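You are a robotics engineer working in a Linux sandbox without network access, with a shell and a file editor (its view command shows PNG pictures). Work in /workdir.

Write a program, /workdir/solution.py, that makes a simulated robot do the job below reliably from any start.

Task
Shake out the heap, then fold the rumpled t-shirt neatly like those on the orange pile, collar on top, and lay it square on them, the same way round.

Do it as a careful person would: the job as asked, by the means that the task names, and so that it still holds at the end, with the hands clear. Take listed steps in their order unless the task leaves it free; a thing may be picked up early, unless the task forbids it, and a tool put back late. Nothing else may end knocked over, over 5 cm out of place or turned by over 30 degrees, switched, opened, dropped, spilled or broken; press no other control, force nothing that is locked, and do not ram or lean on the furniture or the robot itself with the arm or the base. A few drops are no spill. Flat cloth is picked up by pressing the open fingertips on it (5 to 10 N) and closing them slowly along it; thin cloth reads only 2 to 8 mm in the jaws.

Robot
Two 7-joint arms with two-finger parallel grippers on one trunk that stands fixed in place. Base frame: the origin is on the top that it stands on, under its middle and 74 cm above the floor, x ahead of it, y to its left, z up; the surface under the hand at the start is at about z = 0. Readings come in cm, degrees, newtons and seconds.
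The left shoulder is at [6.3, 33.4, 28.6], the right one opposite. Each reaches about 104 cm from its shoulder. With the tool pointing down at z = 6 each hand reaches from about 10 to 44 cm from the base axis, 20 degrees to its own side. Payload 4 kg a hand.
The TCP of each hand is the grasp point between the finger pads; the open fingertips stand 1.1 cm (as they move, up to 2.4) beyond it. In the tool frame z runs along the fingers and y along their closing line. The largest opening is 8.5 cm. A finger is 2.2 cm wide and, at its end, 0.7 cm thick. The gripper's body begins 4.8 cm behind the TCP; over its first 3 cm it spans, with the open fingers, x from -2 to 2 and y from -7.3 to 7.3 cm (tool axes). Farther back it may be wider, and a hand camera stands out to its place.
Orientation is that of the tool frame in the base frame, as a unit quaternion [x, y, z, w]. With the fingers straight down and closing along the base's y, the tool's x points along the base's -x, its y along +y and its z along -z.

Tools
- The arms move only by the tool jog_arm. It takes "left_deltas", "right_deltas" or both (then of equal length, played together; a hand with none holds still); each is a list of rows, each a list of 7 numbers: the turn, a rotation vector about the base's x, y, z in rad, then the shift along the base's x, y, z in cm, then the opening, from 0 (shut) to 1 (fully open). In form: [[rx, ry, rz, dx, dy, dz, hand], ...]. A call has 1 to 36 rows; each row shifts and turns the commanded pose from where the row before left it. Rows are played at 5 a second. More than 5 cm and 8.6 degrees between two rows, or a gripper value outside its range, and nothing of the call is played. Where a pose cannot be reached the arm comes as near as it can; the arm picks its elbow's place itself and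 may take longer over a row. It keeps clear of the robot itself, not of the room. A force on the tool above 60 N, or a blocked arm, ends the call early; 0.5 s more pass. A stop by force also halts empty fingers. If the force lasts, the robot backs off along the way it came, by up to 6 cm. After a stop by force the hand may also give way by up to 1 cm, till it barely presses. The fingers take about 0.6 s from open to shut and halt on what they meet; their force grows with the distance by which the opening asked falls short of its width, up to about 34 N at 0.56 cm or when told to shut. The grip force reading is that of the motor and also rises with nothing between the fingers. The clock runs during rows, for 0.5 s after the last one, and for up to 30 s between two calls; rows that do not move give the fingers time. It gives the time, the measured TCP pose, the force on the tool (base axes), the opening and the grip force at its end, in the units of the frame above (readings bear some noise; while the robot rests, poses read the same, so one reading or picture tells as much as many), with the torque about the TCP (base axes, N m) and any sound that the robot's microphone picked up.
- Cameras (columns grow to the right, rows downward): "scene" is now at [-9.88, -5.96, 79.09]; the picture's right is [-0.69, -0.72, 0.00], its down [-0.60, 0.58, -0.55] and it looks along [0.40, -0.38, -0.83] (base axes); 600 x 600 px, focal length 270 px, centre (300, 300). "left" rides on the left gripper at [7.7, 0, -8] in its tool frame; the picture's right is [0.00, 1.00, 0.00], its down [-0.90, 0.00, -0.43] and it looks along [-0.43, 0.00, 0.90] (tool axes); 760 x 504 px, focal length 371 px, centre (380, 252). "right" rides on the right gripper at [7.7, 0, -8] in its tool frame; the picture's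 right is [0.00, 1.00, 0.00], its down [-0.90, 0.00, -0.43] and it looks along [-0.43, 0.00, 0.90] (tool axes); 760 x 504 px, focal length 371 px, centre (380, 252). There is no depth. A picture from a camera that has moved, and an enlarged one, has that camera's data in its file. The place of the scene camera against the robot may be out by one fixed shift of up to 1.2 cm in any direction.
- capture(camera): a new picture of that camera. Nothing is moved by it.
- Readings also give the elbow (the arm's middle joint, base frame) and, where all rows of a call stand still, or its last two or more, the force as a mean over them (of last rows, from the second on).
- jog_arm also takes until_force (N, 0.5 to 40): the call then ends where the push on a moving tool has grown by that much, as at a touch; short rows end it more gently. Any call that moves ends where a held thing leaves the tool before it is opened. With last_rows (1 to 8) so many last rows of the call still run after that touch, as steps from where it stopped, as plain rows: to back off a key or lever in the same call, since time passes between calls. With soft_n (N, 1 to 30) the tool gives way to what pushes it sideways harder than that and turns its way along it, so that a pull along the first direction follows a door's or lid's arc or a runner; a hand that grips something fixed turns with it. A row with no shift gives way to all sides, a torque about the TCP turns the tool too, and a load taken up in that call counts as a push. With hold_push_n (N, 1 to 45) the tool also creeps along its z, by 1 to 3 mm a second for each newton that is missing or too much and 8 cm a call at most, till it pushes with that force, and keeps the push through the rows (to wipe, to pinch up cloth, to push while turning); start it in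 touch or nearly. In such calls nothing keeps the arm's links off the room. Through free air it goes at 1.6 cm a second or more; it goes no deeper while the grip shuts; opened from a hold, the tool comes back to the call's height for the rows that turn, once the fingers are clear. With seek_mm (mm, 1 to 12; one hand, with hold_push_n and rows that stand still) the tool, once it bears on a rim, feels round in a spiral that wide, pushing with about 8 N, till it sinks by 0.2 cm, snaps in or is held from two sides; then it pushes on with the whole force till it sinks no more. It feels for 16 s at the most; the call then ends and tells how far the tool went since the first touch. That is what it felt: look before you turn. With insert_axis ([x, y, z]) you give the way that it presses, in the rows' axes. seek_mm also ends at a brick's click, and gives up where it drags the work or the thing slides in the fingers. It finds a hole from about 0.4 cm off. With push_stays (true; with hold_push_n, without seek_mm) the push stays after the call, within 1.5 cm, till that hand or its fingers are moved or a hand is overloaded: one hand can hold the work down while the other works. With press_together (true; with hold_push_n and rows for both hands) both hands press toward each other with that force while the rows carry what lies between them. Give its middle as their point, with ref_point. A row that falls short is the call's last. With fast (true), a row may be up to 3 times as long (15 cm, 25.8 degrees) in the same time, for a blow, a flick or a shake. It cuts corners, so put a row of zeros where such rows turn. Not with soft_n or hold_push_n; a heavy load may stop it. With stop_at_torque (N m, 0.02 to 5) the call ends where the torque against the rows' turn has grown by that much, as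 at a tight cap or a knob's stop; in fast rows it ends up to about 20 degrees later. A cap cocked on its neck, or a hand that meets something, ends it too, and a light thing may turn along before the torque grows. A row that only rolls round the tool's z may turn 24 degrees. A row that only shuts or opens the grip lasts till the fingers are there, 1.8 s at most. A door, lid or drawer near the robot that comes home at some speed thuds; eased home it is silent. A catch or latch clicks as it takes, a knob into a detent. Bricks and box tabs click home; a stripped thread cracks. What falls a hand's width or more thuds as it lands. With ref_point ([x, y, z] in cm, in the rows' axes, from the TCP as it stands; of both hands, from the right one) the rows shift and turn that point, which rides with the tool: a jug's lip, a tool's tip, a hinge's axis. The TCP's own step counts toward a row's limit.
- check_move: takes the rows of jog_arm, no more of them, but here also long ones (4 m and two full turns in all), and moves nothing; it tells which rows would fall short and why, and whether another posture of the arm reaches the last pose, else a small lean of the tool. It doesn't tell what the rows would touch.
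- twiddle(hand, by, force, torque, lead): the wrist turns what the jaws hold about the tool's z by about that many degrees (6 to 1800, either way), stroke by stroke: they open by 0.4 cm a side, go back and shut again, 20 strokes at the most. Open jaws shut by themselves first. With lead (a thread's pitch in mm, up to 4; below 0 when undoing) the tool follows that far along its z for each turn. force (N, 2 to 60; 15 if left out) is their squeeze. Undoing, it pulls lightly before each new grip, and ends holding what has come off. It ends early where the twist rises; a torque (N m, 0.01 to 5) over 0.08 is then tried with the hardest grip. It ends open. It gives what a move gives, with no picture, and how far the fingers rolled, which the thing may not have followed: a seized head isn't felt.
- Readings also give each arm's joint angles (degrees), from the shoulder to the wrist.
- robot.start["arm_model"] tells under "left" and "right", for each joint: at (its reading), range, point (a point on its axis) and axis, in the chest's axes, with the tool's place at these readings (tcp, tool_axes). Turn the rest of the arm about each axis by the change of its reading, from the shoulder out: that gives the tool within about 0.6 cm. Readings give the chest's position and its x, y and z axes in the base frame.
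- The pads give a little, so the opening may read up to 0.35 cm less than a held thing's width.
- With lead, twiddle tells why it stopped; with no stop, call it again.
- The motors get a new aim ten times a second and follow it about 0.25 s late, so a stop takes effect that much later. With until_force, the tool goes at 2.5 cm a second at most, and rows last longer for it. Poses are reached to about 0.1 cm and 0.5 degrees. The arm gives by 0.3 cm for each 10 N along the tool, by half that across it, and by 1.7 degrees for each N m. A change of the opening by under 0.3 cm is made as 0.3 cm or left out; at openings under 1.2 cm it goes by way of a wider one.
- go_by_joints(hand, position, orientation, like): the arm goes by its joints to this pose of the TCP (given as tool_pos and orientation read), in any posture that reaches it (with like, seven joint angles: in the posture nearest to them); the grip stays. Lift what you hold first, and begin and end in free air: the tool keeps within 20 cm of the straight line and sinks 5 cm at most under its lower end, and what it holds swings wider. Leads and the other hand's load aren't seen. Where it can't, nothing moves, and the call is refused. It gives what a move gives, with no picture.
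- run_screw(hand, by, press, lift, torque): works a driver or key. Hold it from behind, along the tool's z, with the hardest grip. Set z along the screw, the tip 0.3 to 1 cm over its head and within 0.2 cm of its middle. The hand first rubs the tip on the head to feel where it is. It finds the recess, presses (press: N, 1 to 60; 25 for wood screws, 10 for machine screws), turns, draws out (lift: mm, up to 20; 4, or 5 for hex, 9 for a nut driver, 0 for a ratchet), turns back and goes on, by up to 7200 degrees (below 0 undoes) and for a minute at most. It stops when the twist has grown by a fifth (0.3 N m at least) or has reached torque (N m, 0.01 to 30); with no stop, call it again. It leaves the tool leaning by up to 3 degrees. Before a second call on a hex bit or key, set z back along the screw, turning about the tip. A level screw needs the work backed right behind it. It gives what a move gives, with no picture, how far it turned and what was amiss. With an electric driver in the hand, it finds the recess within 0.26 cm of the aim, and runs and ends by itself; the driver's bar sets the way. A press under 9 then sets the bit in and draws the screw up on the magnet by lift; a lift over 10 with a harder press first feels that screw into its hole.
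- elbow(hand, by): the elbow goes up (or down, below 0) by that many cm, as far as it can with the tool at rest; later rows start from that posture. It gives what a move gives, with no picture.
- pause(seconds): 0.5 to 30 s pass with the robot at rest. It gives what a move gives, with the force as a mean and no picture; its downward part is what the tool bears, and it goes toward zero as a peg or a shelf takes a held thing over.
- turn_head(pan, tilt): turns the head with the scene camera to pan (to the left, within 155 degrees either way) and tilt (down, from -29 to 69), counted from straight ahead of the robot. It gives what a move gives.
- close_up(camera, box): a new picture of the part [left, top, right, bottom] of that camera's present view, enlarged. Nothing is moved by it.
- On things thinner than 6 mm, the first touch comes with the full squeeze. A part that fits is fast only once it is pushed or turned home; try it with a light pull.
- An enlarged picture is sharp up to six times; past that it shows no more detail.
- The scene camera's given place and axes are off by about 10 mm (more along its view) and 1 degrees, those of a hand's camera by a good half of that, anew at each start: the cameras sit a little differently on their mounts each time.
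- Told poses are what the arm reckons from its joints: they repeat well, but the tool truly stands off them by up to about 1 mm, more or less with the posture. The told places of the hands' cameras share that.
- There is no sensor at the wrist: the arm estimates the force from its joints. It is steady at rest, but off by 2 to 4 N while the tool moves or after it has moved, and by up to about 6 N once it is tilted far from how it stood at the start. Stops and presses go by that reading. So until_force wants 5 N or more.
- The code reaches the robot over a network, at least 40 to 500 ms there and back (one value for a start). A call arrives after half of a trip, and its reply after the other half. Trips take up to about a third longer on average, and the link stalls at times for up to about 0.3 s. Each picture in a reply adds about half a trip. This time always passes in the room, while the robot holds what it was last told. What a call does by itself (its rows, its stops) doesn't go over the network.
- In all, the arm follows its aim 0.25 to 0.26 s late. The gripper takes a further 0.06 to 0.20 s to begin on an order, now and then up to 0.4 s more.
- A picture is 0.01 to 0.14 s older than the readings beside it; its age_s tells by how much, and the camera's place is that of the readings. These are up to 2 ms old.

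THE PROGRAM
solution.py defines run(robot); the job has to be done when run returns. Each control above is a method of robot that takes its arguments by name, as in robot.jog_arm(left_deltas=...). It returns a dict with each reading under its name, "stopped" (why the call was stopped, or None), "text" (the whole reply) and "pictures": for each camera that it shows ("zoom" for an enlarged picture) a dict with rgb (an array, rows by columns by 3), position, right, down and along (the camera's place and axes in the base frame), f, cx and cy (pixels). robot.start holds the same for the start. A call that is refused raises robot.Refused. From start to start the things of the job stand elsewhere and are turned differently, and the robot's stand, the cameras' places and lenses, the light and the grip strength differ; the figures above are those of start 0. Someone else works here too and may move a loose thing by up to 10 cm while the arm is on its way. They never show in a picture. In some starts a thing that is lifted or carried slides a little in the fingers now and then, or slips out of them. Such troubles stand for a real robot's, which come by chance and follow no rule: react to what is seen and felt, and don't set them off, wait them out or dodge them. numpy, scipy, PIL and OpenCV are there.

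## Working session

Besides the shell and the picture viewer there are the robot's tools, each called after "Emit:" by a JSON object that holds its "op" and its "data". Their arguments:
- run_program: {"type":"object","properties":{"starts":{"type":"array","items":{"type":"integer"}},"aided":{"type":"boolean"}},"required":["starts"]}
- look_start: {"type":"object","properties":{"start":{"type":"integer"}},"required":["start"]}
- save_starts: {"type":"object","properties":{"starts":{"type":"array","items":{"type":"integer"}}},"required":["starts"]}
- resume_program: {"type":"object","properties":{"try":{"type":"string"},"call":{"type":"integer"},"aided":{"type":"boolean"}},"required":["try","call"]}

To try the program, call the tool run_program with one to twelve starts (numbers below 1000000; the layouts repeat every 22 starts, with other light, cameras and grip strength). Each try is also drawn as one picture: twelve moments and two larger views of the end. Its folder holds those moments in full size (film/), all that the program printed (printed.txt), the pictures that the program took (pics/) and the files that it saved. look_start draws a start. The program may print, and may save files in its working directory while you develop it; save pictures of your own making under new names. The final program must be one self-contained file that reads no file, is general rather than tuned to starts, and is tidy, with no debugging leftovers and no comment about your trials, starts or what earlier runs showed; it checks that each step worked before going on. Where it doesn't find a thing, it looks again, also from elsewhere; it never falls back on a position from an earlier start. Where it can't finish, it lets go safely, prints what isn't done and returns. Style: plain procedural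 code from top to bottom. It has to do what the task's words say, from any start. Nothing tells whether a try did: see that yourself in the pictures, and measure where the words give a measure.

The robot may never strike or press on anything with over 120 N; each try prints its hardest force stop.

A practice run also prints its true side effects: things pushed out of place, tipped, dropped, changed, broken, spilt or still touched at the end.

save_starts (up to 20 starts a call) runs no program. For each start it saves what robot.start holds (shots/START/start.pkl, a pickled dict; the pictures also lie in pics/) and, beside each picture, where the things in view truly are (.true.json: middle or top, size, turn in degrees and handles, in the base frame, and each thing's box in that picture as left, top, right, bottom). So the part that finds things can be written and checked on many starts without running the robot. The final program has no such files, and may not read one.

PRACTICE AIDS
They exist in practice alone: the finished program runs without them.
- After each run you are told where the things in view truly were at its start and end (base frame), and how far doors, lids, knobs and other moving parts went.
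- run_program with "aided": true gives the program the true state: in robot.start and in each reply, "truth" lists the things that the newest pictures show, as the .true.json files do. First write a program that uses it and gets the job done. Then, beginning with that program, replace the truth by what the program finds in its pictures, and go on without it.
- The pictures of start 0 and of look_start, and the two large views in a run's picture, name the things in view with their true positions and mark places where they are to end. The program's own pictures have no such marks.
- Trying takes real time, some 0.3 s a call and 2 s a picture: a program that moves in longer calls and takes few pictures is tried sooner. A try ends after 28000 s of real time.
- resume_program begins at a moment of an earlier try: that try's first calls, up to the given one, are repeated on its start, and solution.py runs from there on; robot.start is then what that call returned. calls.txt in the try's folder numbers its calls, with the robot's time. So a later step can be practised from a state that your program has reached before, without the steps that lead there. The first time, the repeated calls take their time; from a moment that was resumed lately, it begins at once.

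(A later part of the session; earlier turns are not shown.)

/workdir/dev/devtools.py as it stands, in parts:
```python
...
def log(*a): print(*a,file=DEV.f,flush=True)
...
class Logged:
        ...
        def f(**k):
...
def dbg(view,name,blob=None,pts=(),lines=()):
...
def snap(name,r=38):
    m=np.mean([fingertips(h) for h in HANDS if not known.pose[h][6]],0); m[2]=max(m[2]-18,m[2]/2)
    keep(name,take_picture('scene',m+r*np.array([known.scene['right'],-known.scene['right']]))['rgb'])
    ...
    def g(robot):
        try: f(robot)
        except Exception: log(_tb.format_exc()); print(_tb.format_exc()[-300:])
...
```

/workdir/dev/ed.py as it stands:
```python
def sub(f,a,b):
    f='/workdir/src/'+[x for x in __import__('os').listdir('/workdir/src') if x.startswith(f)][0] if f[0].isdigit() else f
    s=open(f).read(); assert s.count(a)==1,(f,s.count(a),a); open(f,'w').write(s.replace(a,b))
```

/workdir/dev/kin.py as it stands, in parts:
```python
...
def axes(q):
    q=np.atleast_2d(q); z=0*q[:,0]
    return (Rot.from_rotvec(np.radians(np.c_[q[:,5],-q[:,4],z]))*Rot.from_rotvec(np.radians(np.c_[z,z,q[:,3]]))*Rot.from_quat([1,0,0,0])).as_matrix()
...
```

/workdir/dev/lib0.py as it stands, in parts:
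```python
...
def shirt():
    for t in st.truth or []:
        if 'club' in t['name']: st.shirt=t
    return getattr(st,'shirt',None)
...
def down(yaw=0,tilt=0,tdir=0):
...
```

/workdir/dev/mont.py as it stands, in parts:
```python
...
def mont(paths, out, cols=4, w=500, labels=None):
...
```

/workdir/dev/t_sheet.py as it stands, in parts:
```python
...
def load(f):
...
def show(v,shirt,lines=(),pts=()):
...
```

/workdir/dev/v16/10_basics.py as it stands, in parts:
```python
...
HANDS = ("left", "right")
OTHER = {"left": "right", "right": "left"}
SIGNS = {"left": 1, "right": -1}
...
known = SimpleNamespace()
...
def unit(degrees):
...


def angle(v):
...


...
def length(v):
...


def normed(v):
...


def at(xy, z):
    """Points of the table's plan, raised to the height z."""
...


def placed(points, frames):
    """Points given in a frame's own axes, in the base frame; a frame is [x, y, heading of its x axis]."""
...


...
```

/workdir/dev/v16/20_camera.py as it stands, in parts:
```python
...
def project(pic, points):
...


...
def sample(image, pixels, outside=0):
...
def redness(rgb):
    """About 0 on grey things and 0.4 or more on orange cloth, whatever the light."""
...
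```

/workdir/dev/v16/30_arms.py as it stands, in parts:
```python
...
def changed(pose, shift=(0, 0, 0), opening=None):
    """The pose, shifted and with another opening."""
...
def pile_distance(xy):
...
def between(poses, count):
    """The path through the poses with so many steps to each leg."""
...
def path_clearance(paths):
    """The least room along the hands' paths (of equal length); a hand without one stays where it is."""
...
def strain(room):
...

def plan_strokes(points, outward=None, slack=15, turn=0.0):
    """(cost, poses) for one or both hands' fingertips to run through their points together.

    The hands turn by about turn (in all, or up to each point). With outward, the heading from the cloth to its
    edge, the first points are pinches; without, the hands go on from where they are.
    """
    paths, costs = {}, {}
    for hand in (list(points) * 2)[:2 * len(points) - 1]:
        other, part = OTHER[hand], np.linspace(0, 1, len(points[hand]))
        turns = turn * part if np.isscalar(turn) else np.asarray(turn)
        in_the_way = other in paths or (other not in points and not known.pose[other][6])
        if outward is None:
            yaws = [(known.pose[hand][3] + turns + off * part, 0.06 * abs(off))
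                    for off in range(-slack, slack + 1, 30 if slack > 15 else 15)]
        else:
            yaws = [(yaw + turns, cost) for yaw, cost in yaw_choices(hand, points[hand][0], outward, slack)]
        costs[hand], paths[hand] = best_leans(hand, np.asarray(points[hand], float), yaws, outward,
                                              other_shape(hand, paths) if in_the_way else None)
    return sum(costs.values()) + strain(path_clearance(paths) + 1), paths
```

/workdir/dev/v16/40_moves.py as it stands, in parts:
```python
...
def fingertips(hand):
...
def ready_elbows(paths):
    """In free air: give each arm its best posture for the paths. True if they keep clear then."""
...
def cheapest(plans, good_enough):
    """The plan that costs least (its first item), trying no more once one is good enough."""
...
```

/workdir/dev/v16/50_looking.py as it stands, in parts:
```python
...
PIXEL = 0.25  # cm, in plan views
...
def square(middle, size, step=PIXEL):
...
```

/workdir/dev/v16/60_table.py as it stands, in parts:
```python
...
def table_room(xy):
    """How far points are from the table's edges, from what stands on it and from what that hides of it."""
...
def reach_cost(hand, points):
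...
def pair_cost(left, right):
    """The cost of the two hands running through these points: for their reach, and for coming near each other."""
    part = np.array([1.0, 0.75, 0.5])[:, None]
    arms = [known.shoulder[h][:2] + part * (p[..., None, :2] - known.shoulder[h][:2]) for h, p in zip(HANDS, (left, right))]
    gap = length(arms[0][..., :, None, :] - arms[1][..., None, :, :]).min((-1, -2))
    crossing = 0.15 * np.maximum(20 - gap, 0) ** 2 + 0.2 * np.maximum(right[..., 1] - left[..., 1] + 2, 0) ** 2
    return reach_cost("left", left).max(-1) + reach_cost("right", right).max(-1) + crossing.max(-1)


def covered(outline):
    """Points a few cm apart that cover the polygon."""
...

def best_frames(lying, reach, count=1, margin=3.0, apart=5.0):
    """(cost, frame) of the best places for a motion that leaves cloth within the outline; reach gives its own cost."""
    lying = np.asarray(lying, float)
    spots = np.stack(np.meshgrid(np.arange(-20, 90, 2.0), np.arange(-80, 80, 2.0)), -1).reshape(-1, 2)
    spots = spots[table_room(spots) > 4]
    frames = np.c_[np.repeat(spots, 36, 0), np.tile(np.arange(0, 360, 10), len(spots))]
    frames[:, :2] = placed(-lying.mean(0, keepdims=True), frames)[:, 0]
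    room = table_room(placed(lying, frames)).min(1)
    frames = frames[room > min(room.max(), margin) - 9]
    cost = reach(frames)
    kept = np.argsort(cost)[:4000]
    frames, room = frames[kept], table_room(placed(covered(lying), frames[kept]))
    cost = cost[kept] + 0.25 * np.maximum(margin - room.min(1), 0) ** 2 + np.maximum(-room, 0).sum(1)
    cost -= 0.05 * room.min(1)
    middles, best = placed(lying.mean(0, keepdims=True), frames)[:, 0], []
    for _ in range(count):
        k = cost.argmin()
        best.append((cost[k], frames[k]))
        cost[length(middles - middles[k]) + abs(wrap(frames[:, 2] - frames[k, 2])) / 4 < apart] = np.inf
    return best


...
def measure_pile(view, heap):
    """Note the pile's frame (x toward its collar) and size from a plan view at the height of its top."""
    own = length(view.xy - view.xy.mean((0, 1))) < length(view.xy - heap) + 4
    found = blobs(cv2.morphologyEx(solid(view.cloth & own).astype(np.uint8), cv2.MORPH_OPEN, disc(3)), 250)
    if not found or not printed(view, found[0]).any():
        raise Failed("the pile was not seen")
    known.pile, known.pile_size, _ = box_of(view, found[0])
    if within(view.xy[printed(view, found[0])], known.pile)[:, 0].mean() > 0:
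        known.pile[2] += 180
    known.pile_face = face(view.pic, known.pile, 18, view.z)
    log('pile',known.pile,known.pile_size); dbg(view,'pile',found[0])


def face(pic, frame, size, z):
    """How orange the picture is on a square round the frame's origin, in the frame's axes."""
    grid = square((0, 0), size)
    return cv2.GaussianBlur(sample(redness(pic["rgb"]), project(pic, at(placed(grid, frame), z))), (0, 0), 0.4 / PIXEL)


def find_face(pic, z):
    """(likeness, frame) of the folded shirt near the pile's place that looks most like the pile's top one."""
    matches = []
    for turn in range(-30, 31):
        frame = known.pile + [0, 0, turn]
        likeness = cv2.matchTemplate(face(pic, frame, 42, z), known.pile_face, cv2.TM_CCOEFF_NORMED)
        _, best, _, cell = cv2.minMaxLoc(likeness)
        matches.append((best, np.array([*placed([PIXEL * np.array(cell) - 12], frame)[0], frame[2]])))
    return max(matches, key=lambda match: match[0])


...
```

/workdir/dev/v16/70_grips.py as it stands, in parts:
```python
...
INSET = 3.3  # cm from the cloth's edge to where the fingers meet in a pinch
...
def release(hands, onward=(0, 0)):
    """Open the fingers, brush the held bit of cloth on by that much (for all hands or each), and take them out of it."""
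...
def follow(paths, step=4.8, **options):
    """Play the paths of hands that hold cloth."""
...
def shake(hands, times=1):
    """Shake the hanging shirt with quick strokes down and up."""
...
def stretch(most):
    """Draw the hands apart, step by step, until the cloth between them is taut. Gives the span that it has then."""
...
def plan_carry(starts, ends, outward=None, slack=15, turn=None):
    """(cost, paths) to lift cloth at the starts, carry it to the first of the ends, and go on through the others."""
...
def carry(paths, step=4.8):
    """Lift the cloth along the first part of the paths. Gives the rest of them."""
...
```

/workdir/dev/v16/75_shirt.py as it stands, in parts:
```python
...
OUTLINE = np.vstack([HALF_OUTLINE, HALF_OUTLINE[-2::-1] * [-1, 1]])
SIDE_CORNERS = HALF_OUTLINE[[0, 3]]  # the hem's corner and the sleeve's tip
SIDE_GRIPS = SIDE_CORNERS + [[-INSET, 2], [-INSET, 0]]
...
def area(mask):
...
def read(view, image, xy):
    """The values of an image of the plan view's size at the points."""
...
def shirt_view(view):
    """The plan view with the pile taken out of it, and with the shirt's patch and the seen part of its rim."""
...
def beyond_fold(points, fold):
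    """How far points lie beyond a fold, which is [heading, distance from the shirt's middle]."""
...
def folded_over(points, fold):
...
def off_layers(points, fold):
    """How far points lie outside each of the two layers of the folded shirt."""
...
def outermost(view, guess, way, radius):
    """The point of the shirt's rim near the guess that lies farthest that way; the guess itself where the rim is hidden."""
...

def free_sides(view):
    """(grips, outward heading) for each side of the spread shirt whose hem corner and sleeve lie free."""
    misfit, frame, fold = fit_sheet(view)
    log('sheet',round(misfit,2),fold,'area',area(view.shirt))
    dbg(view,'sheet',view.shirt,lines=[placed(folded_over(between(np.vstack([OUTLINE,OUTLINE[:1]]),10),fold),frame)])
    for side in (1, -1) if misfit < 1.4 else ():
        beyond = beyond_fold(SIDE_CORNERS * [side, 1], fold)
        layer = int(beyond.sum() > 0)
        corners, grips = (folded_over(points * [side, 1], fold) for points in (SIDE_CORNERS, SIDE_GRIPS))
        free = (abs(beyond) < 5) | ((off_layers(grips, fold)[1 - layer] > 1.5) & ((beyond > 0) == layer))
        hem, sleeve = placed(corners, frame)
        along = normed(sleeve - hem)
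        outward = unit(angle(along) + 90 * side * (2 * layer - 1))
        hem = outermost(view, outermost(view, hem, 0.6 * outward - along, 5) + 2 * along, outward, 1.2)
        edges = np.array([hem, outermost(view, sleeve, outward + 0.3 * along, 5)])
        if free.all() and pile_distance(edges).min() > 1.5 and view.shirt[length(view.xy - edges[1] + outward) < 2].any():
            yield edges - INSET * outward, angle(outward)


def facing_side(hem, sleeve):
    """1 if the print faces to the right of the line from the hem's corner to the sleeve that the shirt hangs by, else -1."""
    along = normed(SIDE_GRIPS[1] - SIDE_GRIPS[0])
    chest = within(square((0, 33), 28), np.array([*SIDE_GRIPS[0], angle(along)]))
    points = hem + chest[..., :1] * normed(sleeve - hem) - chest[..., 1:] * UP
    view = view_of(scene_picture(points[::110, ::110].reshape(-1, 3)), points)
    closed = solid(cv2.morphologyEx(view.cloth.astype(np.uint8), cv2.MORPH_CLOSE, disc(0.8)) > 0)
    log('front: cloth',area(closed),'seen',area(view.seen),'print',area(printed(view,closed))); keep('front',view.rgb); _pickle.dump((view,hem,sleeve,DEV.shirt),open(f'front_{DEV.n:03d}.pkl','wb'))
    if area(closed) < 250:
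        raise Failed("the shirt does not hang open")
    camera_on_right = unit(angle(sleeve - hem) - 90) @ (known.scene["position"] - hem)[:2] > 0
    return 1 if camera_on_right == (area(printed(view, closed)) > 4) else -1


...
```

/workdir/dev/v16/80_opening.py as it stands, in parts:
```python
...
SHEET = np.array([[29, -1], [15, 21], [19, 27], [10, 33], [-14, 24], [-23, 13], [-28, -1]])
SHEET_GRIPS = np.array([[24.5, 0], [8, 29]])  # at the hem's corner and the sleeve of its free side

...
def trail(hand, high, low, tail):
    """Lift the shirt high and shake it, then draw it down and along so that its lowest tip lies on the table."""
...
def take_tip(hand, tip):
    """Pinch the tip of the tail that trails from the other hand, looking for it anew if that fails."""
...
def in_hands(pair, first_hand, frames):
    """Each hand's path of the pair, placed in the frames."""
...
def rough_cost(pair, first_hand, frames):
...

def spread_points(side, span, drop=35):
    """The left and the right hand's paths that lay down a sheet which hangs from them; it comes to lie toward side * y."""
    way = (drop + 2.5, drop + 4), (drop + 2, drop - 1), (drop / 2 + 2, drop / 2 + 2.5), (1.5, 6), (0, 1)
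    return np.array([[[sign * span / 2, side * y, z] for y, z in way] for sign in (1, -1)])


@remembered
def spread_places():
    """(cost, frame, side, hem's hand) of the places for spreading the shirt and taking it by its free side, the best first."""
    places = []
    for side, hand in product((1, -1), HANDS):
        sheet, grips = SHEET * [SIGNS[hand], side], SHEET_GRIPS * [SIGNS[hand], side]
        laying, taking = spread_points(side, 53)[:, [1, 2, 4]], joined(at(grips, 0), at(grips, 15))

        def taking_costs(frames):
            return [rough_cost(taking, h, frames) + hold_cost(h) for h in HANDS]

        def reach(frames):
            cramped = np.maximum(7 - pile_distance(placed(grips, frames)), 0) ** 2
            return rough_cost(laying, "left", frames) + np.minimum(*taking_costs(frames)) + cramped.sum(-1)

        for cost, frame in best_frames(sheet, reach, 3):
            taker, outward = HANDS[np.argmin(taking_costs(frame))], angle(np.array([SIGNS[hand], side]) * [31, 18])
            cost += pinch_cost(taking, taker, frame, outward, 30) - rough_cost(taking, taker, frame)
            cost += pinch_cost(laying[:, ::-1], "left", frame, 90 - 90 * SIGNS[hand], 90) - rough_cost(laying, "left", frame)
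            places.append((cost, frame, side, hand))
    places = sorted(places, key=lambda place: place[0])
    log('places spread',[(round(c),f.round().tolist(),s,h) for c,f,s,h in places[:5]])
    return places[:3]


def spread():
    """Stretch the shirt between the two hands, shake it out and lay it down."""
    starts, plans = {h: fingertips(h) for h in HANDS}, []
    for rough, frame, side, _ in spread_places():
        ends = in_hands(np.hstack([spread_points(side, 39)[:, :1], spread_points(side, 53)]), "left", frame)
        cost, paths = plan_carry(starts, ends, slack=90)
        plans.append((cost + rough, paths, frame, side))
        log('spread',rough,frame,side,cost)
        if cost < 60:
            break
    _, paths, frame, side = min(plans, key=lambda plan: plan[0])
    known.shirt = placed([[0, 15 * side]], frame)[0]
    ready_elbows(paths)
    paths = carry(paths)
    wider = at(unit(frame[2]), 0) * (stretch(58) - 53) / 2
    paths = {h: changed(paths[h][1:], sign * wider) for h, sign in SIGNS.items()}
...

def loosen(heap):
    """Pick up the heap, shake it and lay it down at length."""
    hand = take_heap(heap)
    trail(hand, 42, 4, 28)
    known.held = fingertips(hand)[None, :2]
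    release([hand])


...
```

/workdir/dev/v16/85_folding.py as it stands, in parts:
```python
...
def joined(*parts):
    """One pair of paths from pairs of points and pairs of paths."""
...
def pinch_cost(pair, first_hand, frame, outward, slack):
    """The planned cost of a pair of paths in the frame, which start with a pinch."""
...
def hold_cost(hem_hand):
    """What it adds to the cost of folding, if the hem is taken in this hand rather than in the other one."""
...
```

View /workdir/view/m.png

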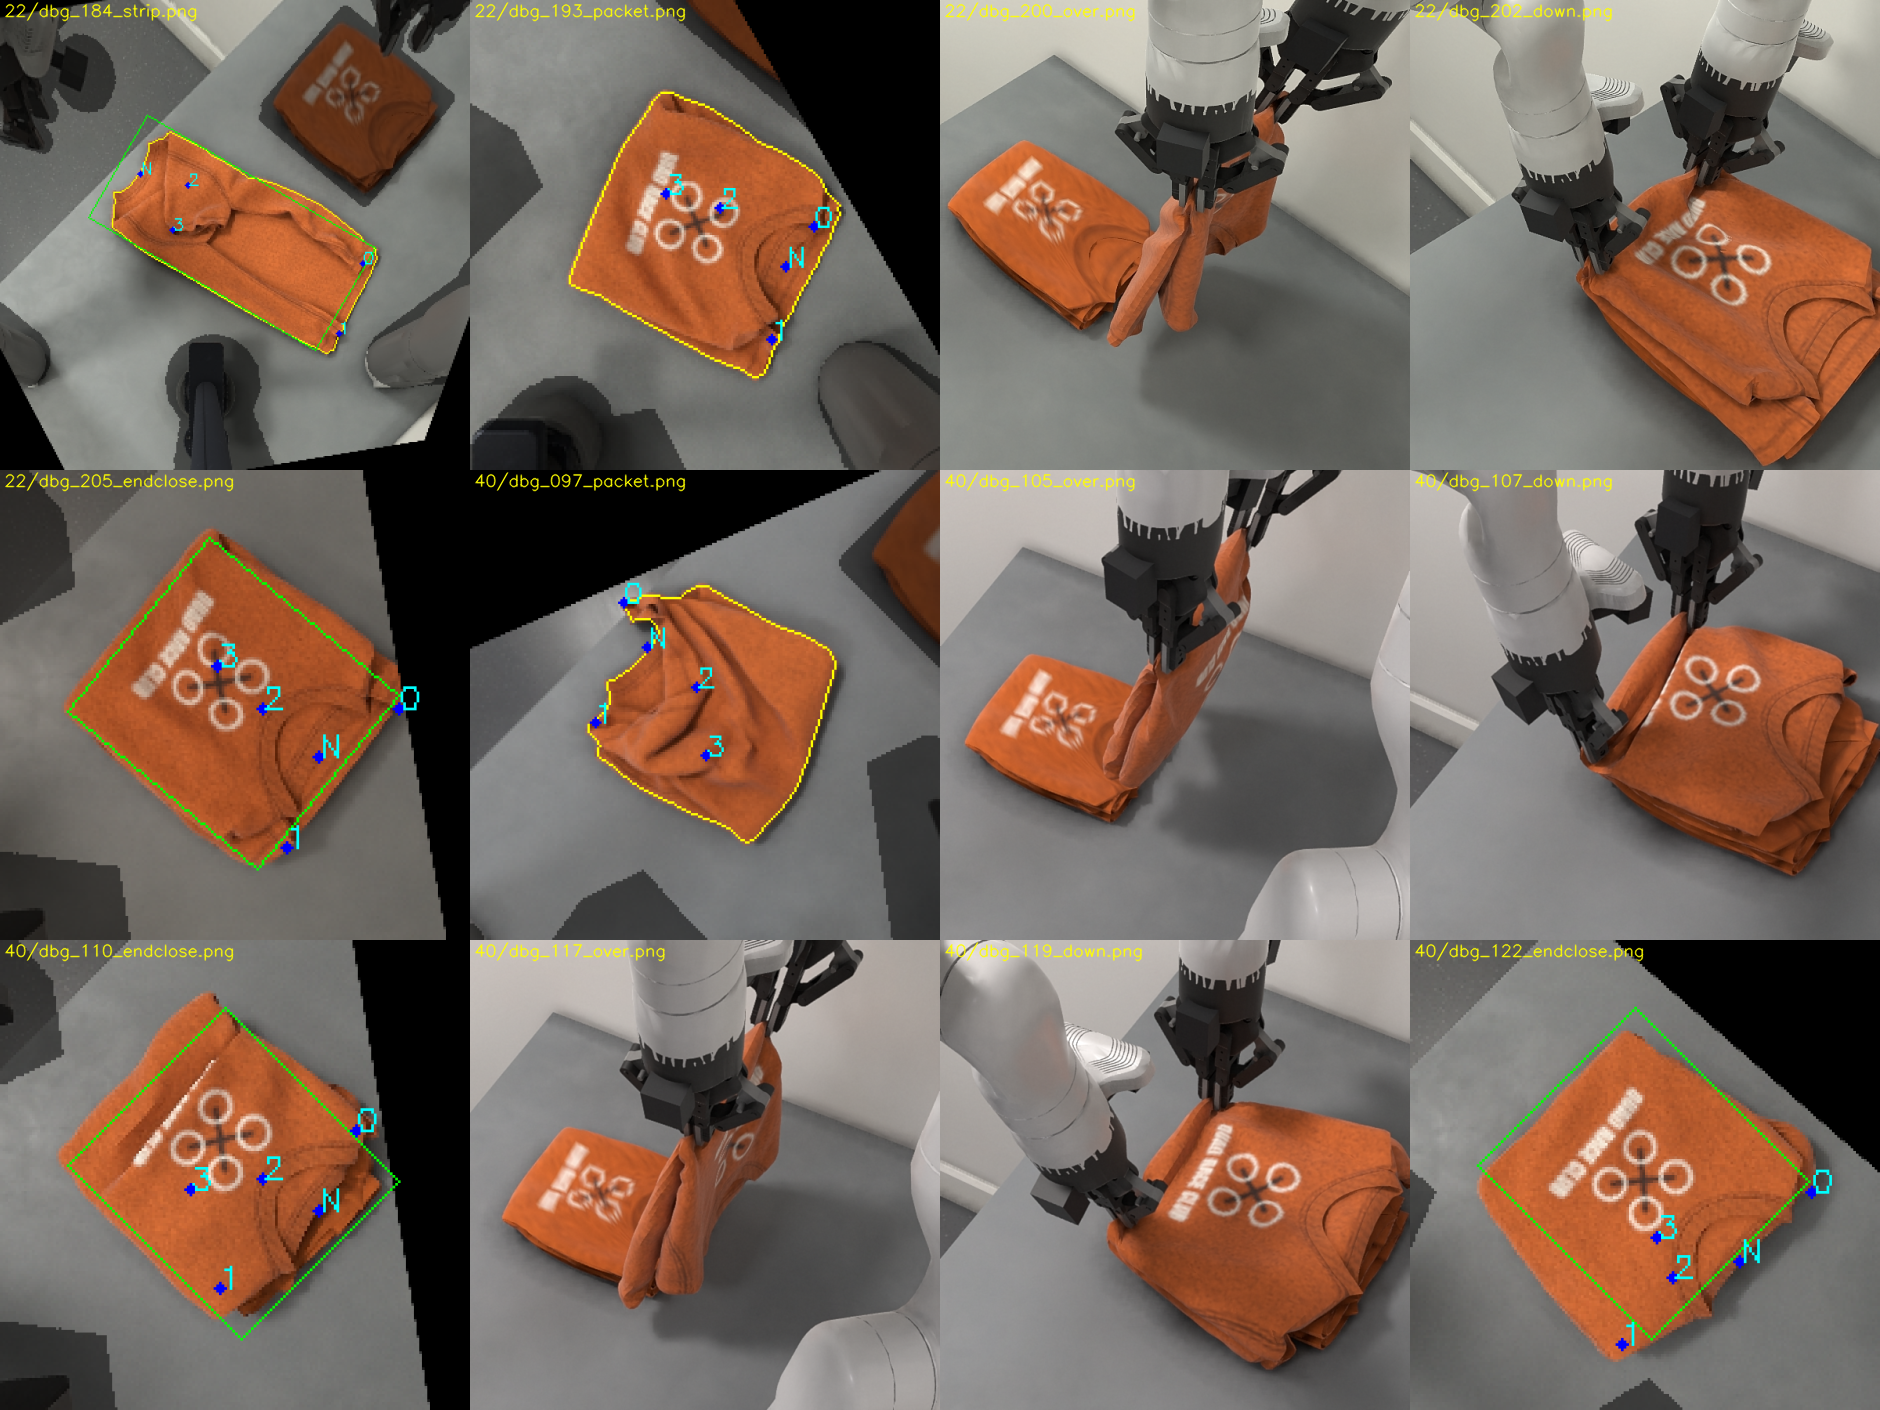

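```bash
cd /workdir; cat > /tmp/e1.py <<'E'
exec(open('/workdir/dev/ed.py').read())
# --- curtain clearance, firmer pile clearance
sub('30','''def plan_strokes(points''','''def brushing_cost(left, right):
    """The cost of cloth, hanging between these points of the two hands, coming near the trunk or a shoulder."""
    left, right = left[..., None, :2], right[..., None, :2]
    posts = np.array([known.chest, *known.shoulder.values()])[:, :2] - left
    part = np.clip((posts * (right - left)).sum(-1) / (length(right - left) ** 2 + 1), 0, 1)
    return np.maximum(12 - length(posts - part[..., None] * (right - left)), 0).max((-1, -2)) ** 2


def plan_strokes(points''')
sub('30','''    return sum(costs.values()) + strain(path_clearance(paths) + 1), paths''','''    brushing = brushing_cost(*(between(path, 3) for path in paths.values())) if len(paths) == 2 else 0
    return sum(costs.values()) + strain(path_clearance(paths) + 1) + brushing, paths''')
sub('60','''    return reach_cost("left", left).max(-1) + reach_cost("right", right).max(-1) + crossing.max(-1)''',
'''    return (reach_cost("left", left).max(-1) + reach_cost("right", right).max(-1) + crossing.max(-1)
            + brushing_cost(left, right))''')
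sub('60','''    room = table_room(placed(lying, frames)).min(1)
    frames = frames[room > min(room.max(), margin) - 9]
    cost = reach(frames)
    kept = np.argsort(cost)[:4000]
    frames, room = frames[kept], table_room(placed(covered(lying), frames[kept]))
    cost = cost[kept] + 0.25 * np.maximum(margin - room.min(1), 0) ** 2 + np.maximum(-room, 0).sum(1)
    cost -= 0.05 * room.min(1)
''','''    room = table_room(placed(lying, frames)).min(1)
    frames = frames[room > min(room.max(), margin) - 9]
    cost = reach(frames)
    kept = np.argsort(cost + crowding_cost(placed(lying, frames), margin))[:4000]
    frames, cost = frames[kept], cost[kept] + crowding_cost(placed(covered(lying), frames[kept]), margin)
''')
sub('60','''def best_frames(''','''def crowding_cost(points, margin):
    """The cost of cloth lying at the points with less than the margin round it; most of all, on the pile."""
    room = table_room(points)
    return (0.25 * np.maximum(margin - room.min(-1), 0) ** 2 + np.maximum(-room, 0).sum(-1) - 0.05 * room.min(-1)
            + 2 * np.maximum(3 - pile_distance(points).min(-1), 0) ** 2)


def best_frames(''')
sub('60','''def find_face(pic, z):
    """(likeness, frame) of the folded shirt near the pile's place that looks most like the pile's top one."""
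    matches = []
    for turn in range(-30, 31):
        frame = known.pile + [0, 0, turn]
        likeness = cv2.matchTemplate(face(pic, frame, 42, z), known.pile_face, cv2.TM_CCOEFF_NORMED)
        _, best, _, cell = cv2.minMaxLoc(likeness)
        matches.append((best, np.array([*placed([PIXEL * np.array(cell) - 12], frame)[0], frame[2]])))
    return max(matches, key=lambda match: match[0])
''','''def find_face(view, wanted, near):
    """(likeness, frame) of the part of the view near the frame that looks most like the wanted face."""
    matches = []
    for turn in range(-30, 31):
        frame = near + [0, 0, turn]
        likeness = cv2.matchTemplate(face(view, frame, 42), wanted, cv2.TM_CCOEFF_NORMED)
        _, best, _, cell = cv2.minMaxLoc(likeness)
        matches.append((best, np.array([*placed([PIXEL * np.array(cell) - 12], frame)[0], frame[2]])))
    return max(matches, key=lambda match: match[0])
''')
sub('60','''def face(pic, frame, size, z):
    """How orange the picture is on a square round the frame's origin, in the frame's axes."""
    grid = square((0, 0), size)
    return cv2.GaussianBlur(sample(redness(pic["rgb"]), project(pic, at(placed(grid, frame), z))), (0, 0), 0.4 / PIXEL)
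''','''def face(view, frame, size=18):
    """How orange the view is on a square round the frame's origin, in the frame's axes."""
    pixels = project(view.pic, at(placed(square((0, 0), size), frame), view.z))
    return cv2.GaussianBlur(sample(redness(view.pic["rgb"]), pixels), (0, 0), 0.4 / PIXEL)
''')
sub('60','face(view.pic, known.pile, 18, view.z)','face(view, known.pile)')
# --- spreading
sub('80','''def spread_points(side, span, drop=35):
    """The left and the right hand's paths that lay down a sheet which hangs from them; it comes to lie toward side * y."""
    way = (drop + 2.5, drop + 4), (drop + 2, drop - 1), (drop / 2 + 2, drop / 2 + 2.5), (1.5, 6), (0, 1)
    return np.array([[[sign * span / 2, side * y, z] for y, z in way] for sign in (1, -1)])
''','''def spread_points(span, swing, drop=35):
    """The hem's and the sleeve's paths that lay down the hanging sheet, which at first is swung round its lowest tip."""
    y, z = np.array([(drop + 2.5, drop + 4), (drop + 2, drop - 1), (drop / 2 + 2, drop / 2 + 2.5), (1.5, 6), (0, 1)]).T
    tips, along = np.c_[0 * y + SHEET_TIP[0], y], unit(swing * y / y[0])
    return np.array([at(tips + (end - SHEET_TIP[0]) * along, z) for end in (span / 2, -span / 2)])
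''')
s=open('/workdir/src/80_opening.py').read()
a=s.index('@remembered\ndef spread_places'); b=s.index('def loosen')
s=s[:a]+'''@remembered
def spread_places():
    """(cost, frame, mirror, swing, hem's hand) of the best places for spreading the shirt and taking its free side."""
    places = []
    for side, hand, swing in product((1, -1), HANDS, (0, 22)):
        mirror = np.array([SIGNS[hand], side, 1])
        laying, grips = spread_points(53, swing)[:, [4, 2, 0]] * mirror, SHEET_GRIPS * mirror[:2]
        taking = joined(at(grips, 0), at(grips, 15))

        def taking_costs(frames):
            return [rough_cost(taking, h, frames) + hold_cost(h) for h in HANDS]

        def reach(frames):
            tips = placed(SHEET_TIP * [[1, side], [-1, side]], frames)
            cramped = np.maximum(7 - pile_distance(tips), 0) ** 2 @ [1, 0.15][::SIGNS[hand]]
            return rough_cost(laying, hand, frames) + np.minimum(*taking_costs(frames)) + cramped + 0.2 * swing

        for cost, frame in best_frames(SHEET * mirror[:2], reach, 3):
            taker, outward = HANDS[np.argmin(taking_costs(frame))], angle(mirror[:2] * [31, 18])
            cost += pinch_cost(taking, taker, frame, outward, 30) - rough_cost(taking, taker, frame)
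            cost += pinch_cost(laying, hand, frame, 90 - 90 * SIGNS[hand], 90) - rough_cost(laying, hand, frame)
            places.append((cost, frame, mirror, swing, hand))
    places = sorted(places, key=lambda place: place[0])
    log('places spread',[(round(c),f.round().tolist(),m[1],s,h) for c,f,m,s,h in places[:5]])
    return places[:4]


def spread(tip_hand):
    """Stretch the shirt between the two hands, shake it out and lay it down. Its lowest tip is mostly a hem's corner."""
    starts = {h: fingertips(h) for h in HANDS}

    def plans():
        for rough, frame, mirror, swing, hand in spread_places():
            points = np.hstack([spread_points(39, swing)[:, :1], spread_points(53, swing)]) * mirror
            cost, paths = plan_carry(starts, in_hands(points, hand, frame), slack=90)
            log('spread',rough,frame,mirror,cost,swing,hand,tip_hand)
            yield rough + 0.5 * cost + 25 * (hand != tip_hand), paths, placed(mirror[None, :2] * [0, 15], frame)[0]

    _, paths, known.shirt = cheapest(plans(), spread_places()[0][0] + 25)
    ready_elbows(paths)
    paths = carry(paths)
    apart = paths["left"][1:, :3] - paths["right"][1:, :3]
    wider = normed(at(apart, 0)) * (stretch(58) - 53) / 2
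    paths = {h: changed(paths[h][1:], sign * wider) for h, sign in SIGNS.items()}
    follow({h: [path[0]] * 2 for h, path in paths.items()})
    shake(HANDS, 2)
    snap('hang')
    follow({h: path[1:] for h, path in paths.items()}, 4.0)
    known.held = np.array([fingertips(h)[:2] for h in (tip_hand, OTHER[tip_hand])])
    release(HANDS, 3 * normed(apart[-1, :2]) * [[1], [-1]])


def shake_out(hand):
    """With the shirt in one hand: find its lowest corner for the other hand, and spread it between them."""
    take_tip(OTHER[hand], trail(hand, 60, 26, 31))
    spread(OTHER[hand])


'''+s[b:]
open('/workdir/src/80_opening.py','w').write(s)
sub('80','''SHEET_GRIPS =''','''SHEET_TIP = SHEET[3]
SHEET_GRIPS =''')
E
python3 /tmp/e1.py; sed -n 1,60p dev/t_sheet.py; sed -n 1,40p dev/t_z.py; cat dev/t_map.py | head -40; cat dev/fakebot.py | head -80
```

```text
exec(open('/workdir/dev/offline.py').read())
from mont import mont
def load(f):
    pic,mid,size,z,shirt,k=pickle.load(open(f,'rb')); vars(known).update(k); known.scene=pic; known.chest=np.array([0,0,28.6]); return plan_view(pic,mid,size,z),shirt
def show(v,shirt,lines=(),pts=()):
    im=cv2.resize(v.rgb,None,fx=2,fy=2); px=lambda p:np.round((np.asarray(p)[...,:2]-v.xy[0,0])/PIXEL*2).astype(np.int32)
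    im[cv2.resize((~v.seen).astype(np.uint8),None,fx=2,fy=2)>0]//=2
    for l,c in lines: cv2.polylines(im,[px(l)],True,c,2)
    for p,c in pts: cv2.circle(im,tuple(px(p).tolist()),6,c,-1)
    lab=[('0123N'[i],px(c)) for i,c in enumerate(shirt['own_corners']+[shirt['neck']])] if shirt else []
    for t,p in lab: cv2.circle(im,tuple(p.tolist()),4,(0,0,255),-1)
    im=np.ascontiguousarray(np.rot90(im[::-1],1)); n=len(im)
    for t,(u,w) in lab: cv2.putText(im,t,(int(n-1-w),int(n-1-u)),0,0.8,(0,255,255),2)
    return im[...,::-1].copy()
if __name__=='__main__':
    ims=[];labs=[]
    _fit=fit_sheet
    def fit_sheet(v):
        global F; F=_fit(v); return F
    for f in sys.argv[2:]:
        v,shirt=load(f); v=shirt_view(v); name=f.split('start')[-1].replace('/view_',' ')[:-4]
        if not v.shirt.any(): continue
        s=measure_strip(v)
        if s:
            print(name,vars(s),is_neat(s)); ims.append(show(v,shirt,[(placed([[0,0],[0,46]],e),(0,255,0)) for e in s.edges.values()]+[(placed([[-10,46.8],[10,46.8]],s.frame),(255,255,0)),(placed([[-10,s.hem],[10,s.hem]],s.frame),(255,255,0))])); labs.append(name); continue
        sides=list(free_sides(v)); e,frame,fold=F
        edge=between(np.vstack([OUTLINE,OUTLINE[:1]]),10)
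        lines=[(placed(folded_over(edge,fold),frame),(0,255,0))]+[([g,g+7*unit(o)],(255,255,255)) for gs,o in sides for g in gs]
        ims.append(show(v,shirt,lines,[(g,c) for gs,o in sides for g,c in zip(gs,((255,0,0),(255,255,0)))])); labs.append(f'{name} {e:.2f}')
    mont(ims,sys.argv[1],6,330,labs)
exec(open('/workdir/dev/t_sheet.py').read().split("if __name__")[0])
import re
def shirt_frame_view(f,frame,lo=(-32,-8),hi=(32,54),k=10):
    pic,mid,size,z,shirt,kk=pickle.load(open(f,'rb'))
    X,Y=np.meshgrid(np.arange(lo[0],hi[0],1/k),np.arange(hi[1],lo[1],-1/k))
    xy=frame[:2]+X[...,None]*unit(frame[2])+Y[...,None]*unit(frame[2]+90)
    im=sample(pic['rgb'],project(pic,at(xy,z)))
    im=np.clip(im.astype(float)*170/np.percentile(im[...,0],90),0,255).astype(np.uint8)
    px=lambda p:np.round(np.stack([(np.asarray(p)[...,0]-lo[0])*k,(hi[1]-np.asarray(p)[...,1])*k],-1)).astype(np.int32)
    return im,px,shirt
if __name__=='__main__':
    ims=[];labs=[]
    for d in sorted(glob.glob(f'/workdir/runs/{sys.argv[1]}_start*')):
        Z=[l for l in open(d+'/log.txt') if l.startswith('first fold')]
        for l,f in zip(Z,sorted(glob.glob(d+'/view_*_z.pkl'))):
            side=int(l.split()[2]); frame=np.array(re.search(r'\[(.*)\]',l)[1].split(),float)
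            im,px,shirt=shirt_frame_view(f,frame)
            cv2.polylines(im,[px(OUTLINE)],True,(0,255,0),1); cv2.polylines(im,[px([[side*10.5,0],[side*10.5,46]])],True,(255,255,0),1)
            for g in SIDE_GRIPS: cv2.circle(im,tuple(px([side*(21-g[0]),g[1]]).tolist()),5,(255,255,255),1)
            cs=within(np.array(shirt['own_corners']+[shirt['neck']]),frame)
            for i,c in enumerate(cs): cv2.circle(im,tuple(px(c).tolist()),4,(0,0,255),-1); cv2.putText(im,'0123N'[i],tuple(px(c).tolist()),0,0.7,(0,255,255),2)
            print(d[-7:],l.strip(),cs.round(1).tolist())
            ims.append(im[...,::-1].copy()); labs.append(d.split('start')[-1])
    mont(ims,'/workdir/view/m.png',3,640,labs)
exec(open('/workdir/dev/offline.py').read())
import json
from mont import mont
HALF=np.array([[17.7,0],[17.6,29.6],[21,27.6],[27,36.3],[17.3,43.8],[6,47.2],[0,45.8]])
OUT=np.vstack([HALF,HALF[-2::-1]*[-1,1]])
def setup(i):
    fake(i); known.pile=np.array(PILE[i%22],float); known.pile_size=np.array([25,22.]); known.pile_top=4.1
    if i%22==4: known.pile=np.array([0.1,54.8,-22])
    if i%22==11: known.pile=np.array([-1.6,62,0.])
    import os
    f=f'/tmp/reach{i}.pkl'
    if os.path.exists(f): known.reach=pickle.load(open(f,'rb'))
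    else: map_reach(); pickle.dump(known.reach,open(f,'wb'))
def canvas():
    X,Y=np.meshgrid(np.arange(90,-20,-0.25),np.arange(80,-80,-0.25),indexing='ij'); xy=np.stack([X,Y],-1)
    im=np.zeros(xy.shape[:2]+(3,),np.uint8); r=table_room(xy)
    im[r>0]=60
    for h,c in(('left',0),('right',1)): im[...,c]+=((r>0)&(reach_cost(h,at(xy,0))<4)).astype(np.uint8)*70
    im[pile_distance(xy)<0]=(0,100,255)
    return im
def px(p): p=np.asarray(p)[...,:2]; return np.stack([(80-p[...,1])*4,(90-p[...,0])*4],-1).round().astype(np.int32)
def draw(im,P,c=(255,255,255),closed=True): cv2.polylines(im,[px(P)],closed,c,2)
if __name__=='__main__':
    ims=[]
    for i in (0,8,1,2,3,5,7,17,4,11,13,20):
        setup(i); im=canvas(); draw(im,placed([[0,0],[12,0]],known.pile),(0,0,0))
        heap=[t['centre'] for t in json.load(open(f'/workdir/shots/{i}/pics/000_scene.true.json'))['things'] if 'club' in t['name']][0]
        cv2.circle(im,tuple(px(heap).tolist()),36,(0,100,255),1)
        for c,f in best_frames(OUT-[0,23],{},count=3): draw(im,placed(OUT-[0,23],f),(255,255,255)); print(i,round(c,1),f,table_room(placed(covered(OUT-[0,23]),f)).min().round(1))
        ims.append(im)
    mont(ims,'/tmp/m.png',4,420,(0,8,1,2,3,5,7,17,4,11,13,20))
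# kinematic stand-in for catching plain bugs before a real try (exec'd after solution.py)
import pickle
class Bot:
    Refused=RuntimeError
    def __init__(s,i):
        s.start=pickle.load(open(f'/workdir/shots/{i}/start.pkl','rb')); s.r={k:v for k,v in s.start.items() if k!='pictures'}; s.low=(9,None); s.resets=s.short=0
    def jog_arm(s,**k):
        r=s.r=dict(s.r); r['stopped']=None; r['text']=''
        n=len(k.get('left_deltas',k.get('right_deltas',[]))); assert 0<n<=36
        cs={h:9 for h in HANDS}
        for i in range(n):
            P={}
            for h in HANDS:
                if h+'_deltas' in k:
                    row=k[h+'_deltas'][i]; lim=3 if k.get('fast') else 1
                    assert np.linalg.norm(row[3:6])<=5*lim and np.degrees(np.linalg.norm(row[:3]))<=8.6*lim,row
                    r[h+'_tool_pos']=list(np.add(r[h+'_tool_pos'],row[3:6])); r[h+'_orientation']=list((Rotation.from_rotvec(row[:3])*Rotation.from_quat(r[h+'_orientation'])).as_quat()); r[h+'_width']=max(row[6]*8.5,0.25)
                P[h]=poses_of(r[h+'_tool_pos'],Rotation.from_quat(r[h+'_orientation']),r[h+'_width'])[0]
                j=np.array([r[h+'_joint angles']])
                for _ in range(3): j=stepped(h,j,P[h])
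                r[h+'_joint angles']=list(j[0])
                off=np.linalg.norm(chain(h,j)[2][0]-P[h][:3])
                if off>1.5 and h+'_deltas' in k: s.short=max(s.short,round(off,1))
            for h in HANDS:
                c=clearance(h,P[h],arm_shape(OTHER[h],P[OTHER[h]],np.array(r[OTHER[h]+'_joint angles']))[0],np.array(r[h+'_joint angles']))[0]
                cs[h]=min(cs[h],round(c,1))
                if c<s.low[0] and h+'_deltas' in k: s.low=(round(c,1),h,P[h].round(),np.round(r[h+'_joint angles']))
        r['time']=round(r['time']+0.5+0.2*n,1)
        if os.environ.get('T'): print('\n   ',[f.name for f in _tb.extract_stack()][-5:-2],n,*[f'{h[0]}{P[h].round()} j{np.round(r[h+"_joint angles"])[[0,2,3,5]]} c{cs[h]}' for h in HANDS if h+'_deltas' in k],end='')
        return r
    def go_by_joints(s,hand,position,orientation,like):
        s.r=dict(s.r); s.r[hand+'_joint angles']=like; s.r['time']+=2; s.resets+=1; return s.r
    def elbow(s,hand,by):
        s.r=dict(s.r); j=np.array([s.r[hand+'_joint angles']]); s.r['time']+=1.5; s.resets+=1
        for _ in range(12):
            j[0,2]-=np.sign(j[0,2])*min(max(abs(j[0,2])-20,0),6); j=stepped(hand,j,known.pose[hand],np.arange(7)!=2)
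        s.r[hand+'_joint angles']=list(j[0]); return s.r
```

```bash
cd /workdir; cat > /tmp/e2.py <<'E'
exec(open('/workdir/dev/ed.py').read())
s=open('/workdir/src/75_shirt.py').read()
a=s.index('def free_sides'); b=s.index('def facing_side')
s=s[:a]+'''def side_grips(view, hem, sleeve, outward):
    """[(grips, outward heading)] for the side whose hem corner and sleeve tip lie about there; [] if they are not free."""
    along = normed(sleeve - hem)
    hem = outermost(view, outermost(view, hem, 0.6 * outward - along, 5) + 2 * along, outward, 1.2)
    edges = np.array([hem, outermost(view, sleeve, outward + 0.4 * along, 5)])
    free = pile_distance(edges).min() > 2 and view.shirt[length(view.xy - edges[1] + outward) < 2].any()
    return [(edges - INSET * outward, angle(outward))] if free else []


def fitted_sides(view):
    """The grips for each side whose hem corner and sleeve lie free, if the shirt lies flat or folded once."""
    misfit, frame, fold = fit_sheet(view)
    log('sheet',round(misfit,2),fold,'area',area(view.shirt))
    dbg(view,'sheet',view.shirt,lines=[placed(folded_over(between(np.vstack([OUTLINE,OUTLINE[:1]]),10),fold),frame)])
    sides = []
    for side in (1, -1) if misfit < 1.25 else ():
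        beyond = beyond_fold(SIDE_CORNERS * [side, 1], fold)
        layer = int(beyond.sum() > 0)
        corners, grips = (folded_over(points * [side, 1], fold) for points in (SIDE_CORNERS, SIDE_GRIPS))
        if ((abs(beyond) < 5) | ((off_layers(grips, fold)[1 - layer] > 1.5) & ((beyond > 0) == layer))).all():
            hem, sleeve = placed(corners, frame)
            sides += side_grips(view, hem, sleeve, unit(angle(sleeve - hem) + 90 * side * (2 * layer - 1)))
    return sides


def likely_side(view, ends):
    """The grips for the side from the tip of a spread shirt to the first of its held ends that is a side's length away."""
    tip = view.rim[np.argmax(abs((view.rim - ends[0]) @ unit(angle(ends[1] - ends[0]) + 90)))]
    for end, other in (ends, ends[::-1]):
        hem = outermost(view, end, normed(end - other), 7)
        outward = unit(angle(tip - hem) + 90)
        if 30 < length(tip - hem) < 42:
            return side_grips(view, hem, tip, outward * np.sign(outward @ (hem - other)))
    return []


'''+s[b:]
open('/workdir/src/75_shirt.py','w').write(s)
E
python3 /tmp/e2.py; cat dev/offline.py; cat > dev/t_guess.py <<'E'
# t_guess.py RUNS: fitted and guessed sides on the saved sheets
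exec(open('/workdir/dev/t_sheet.py').read().split("if __name__")[0])
import re
ims=[];labs=[]
_fit=fit_sheet
def fit_sheet(v):
    global F; F=_fit(v); return F
for run in sys.argv[1:]:
  for d in sorted(glob.glob(f'/workdir/runs/{run}_start*')):
    n=0; tip=None; ends=None; last=None; fresh=False
    for l in open(d+'/log.txt'):
        m=re.match(r'\[(\d+) ',l); n=int(m[1]) if m else n
        hs=re.findall(r'([LR])\[([^\]]*)\] y\S+ l\S+ w([\d.]+)',l)
        if hs: last=hs
        if l.startswith('PINCH') and len(last)==1: tip=last[0][0]
        if l.startswith('spread'): fresh=True
        if fresh and len(hs)==2 and all(float(h[2])<1.5 for h in hs):
            P={h[0]:np.array(h[1].split(),float)[:2] for h in hs}; ends=np.array([P[tip],P['R' if tip=='L' else 'L']])
        if l.startswith('sheet') and fresh:
            fresh=False; v,shirt=load(f'{d}/view_{n:03d}_sheet.pkl'); v=shirt_view(v); name=d.split('start')[-1]+f' {n}'
            a=fitted_sides(v); b=likely_side(v,ends); C=np.array(shirt['own_corners'])[:,:2]
            def rate(S): return [(lambda D:''.join(map(str,D.argmin(1)))+str(D.min(1).round().astype(int)))(length(g[:,None]-C)) for g,o in S]
            print(name,round(F[0],2),round(area(v.shirt)),rate(a),rate(b))
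            ims.append(show(v,shirt,[([g,g+7*unit(o)],c) for S,c in((a,(0,255,0)),(b,(255,255,255))) for gs,o in S for g in gs],[(ends[0],(255,0,255))])); labs.append(f'{name} {F[0]:.2f}')
mont(ims,'/workdir/view/m.png',8,245,labs)
E
time python3 dev/t_guess.py 015 016 | paste - - | column -t -s$'\t'
```

```text
import sys,glob,time,pickle; sys.path.insert(0,'/workdir/dev')
from layouts import ROOM,PILE
exec(''.join(open(f).read() for f in sorted(glob.glob('/workdir/src/*.py'))))
np.set_printoptions(precision=1,suppress=True,linewidth=200)
log=dbg=keep=snap=lambda *a,**k:None
STACK=1
def fake(i):
    s=pickle.load(open(f'/workdir/shots/{i}/start.pkl','rb')); begin(SimpleNamespace(start=s)); known.room=np.array(ROOM[i%22],float); known.scene={k:np.array(v) for k,v in s["pictures"]["scene"].items()}; return sbash: column: command not found

real	1m42.660s
user	1m41.450s
sys	0m0.830s
```

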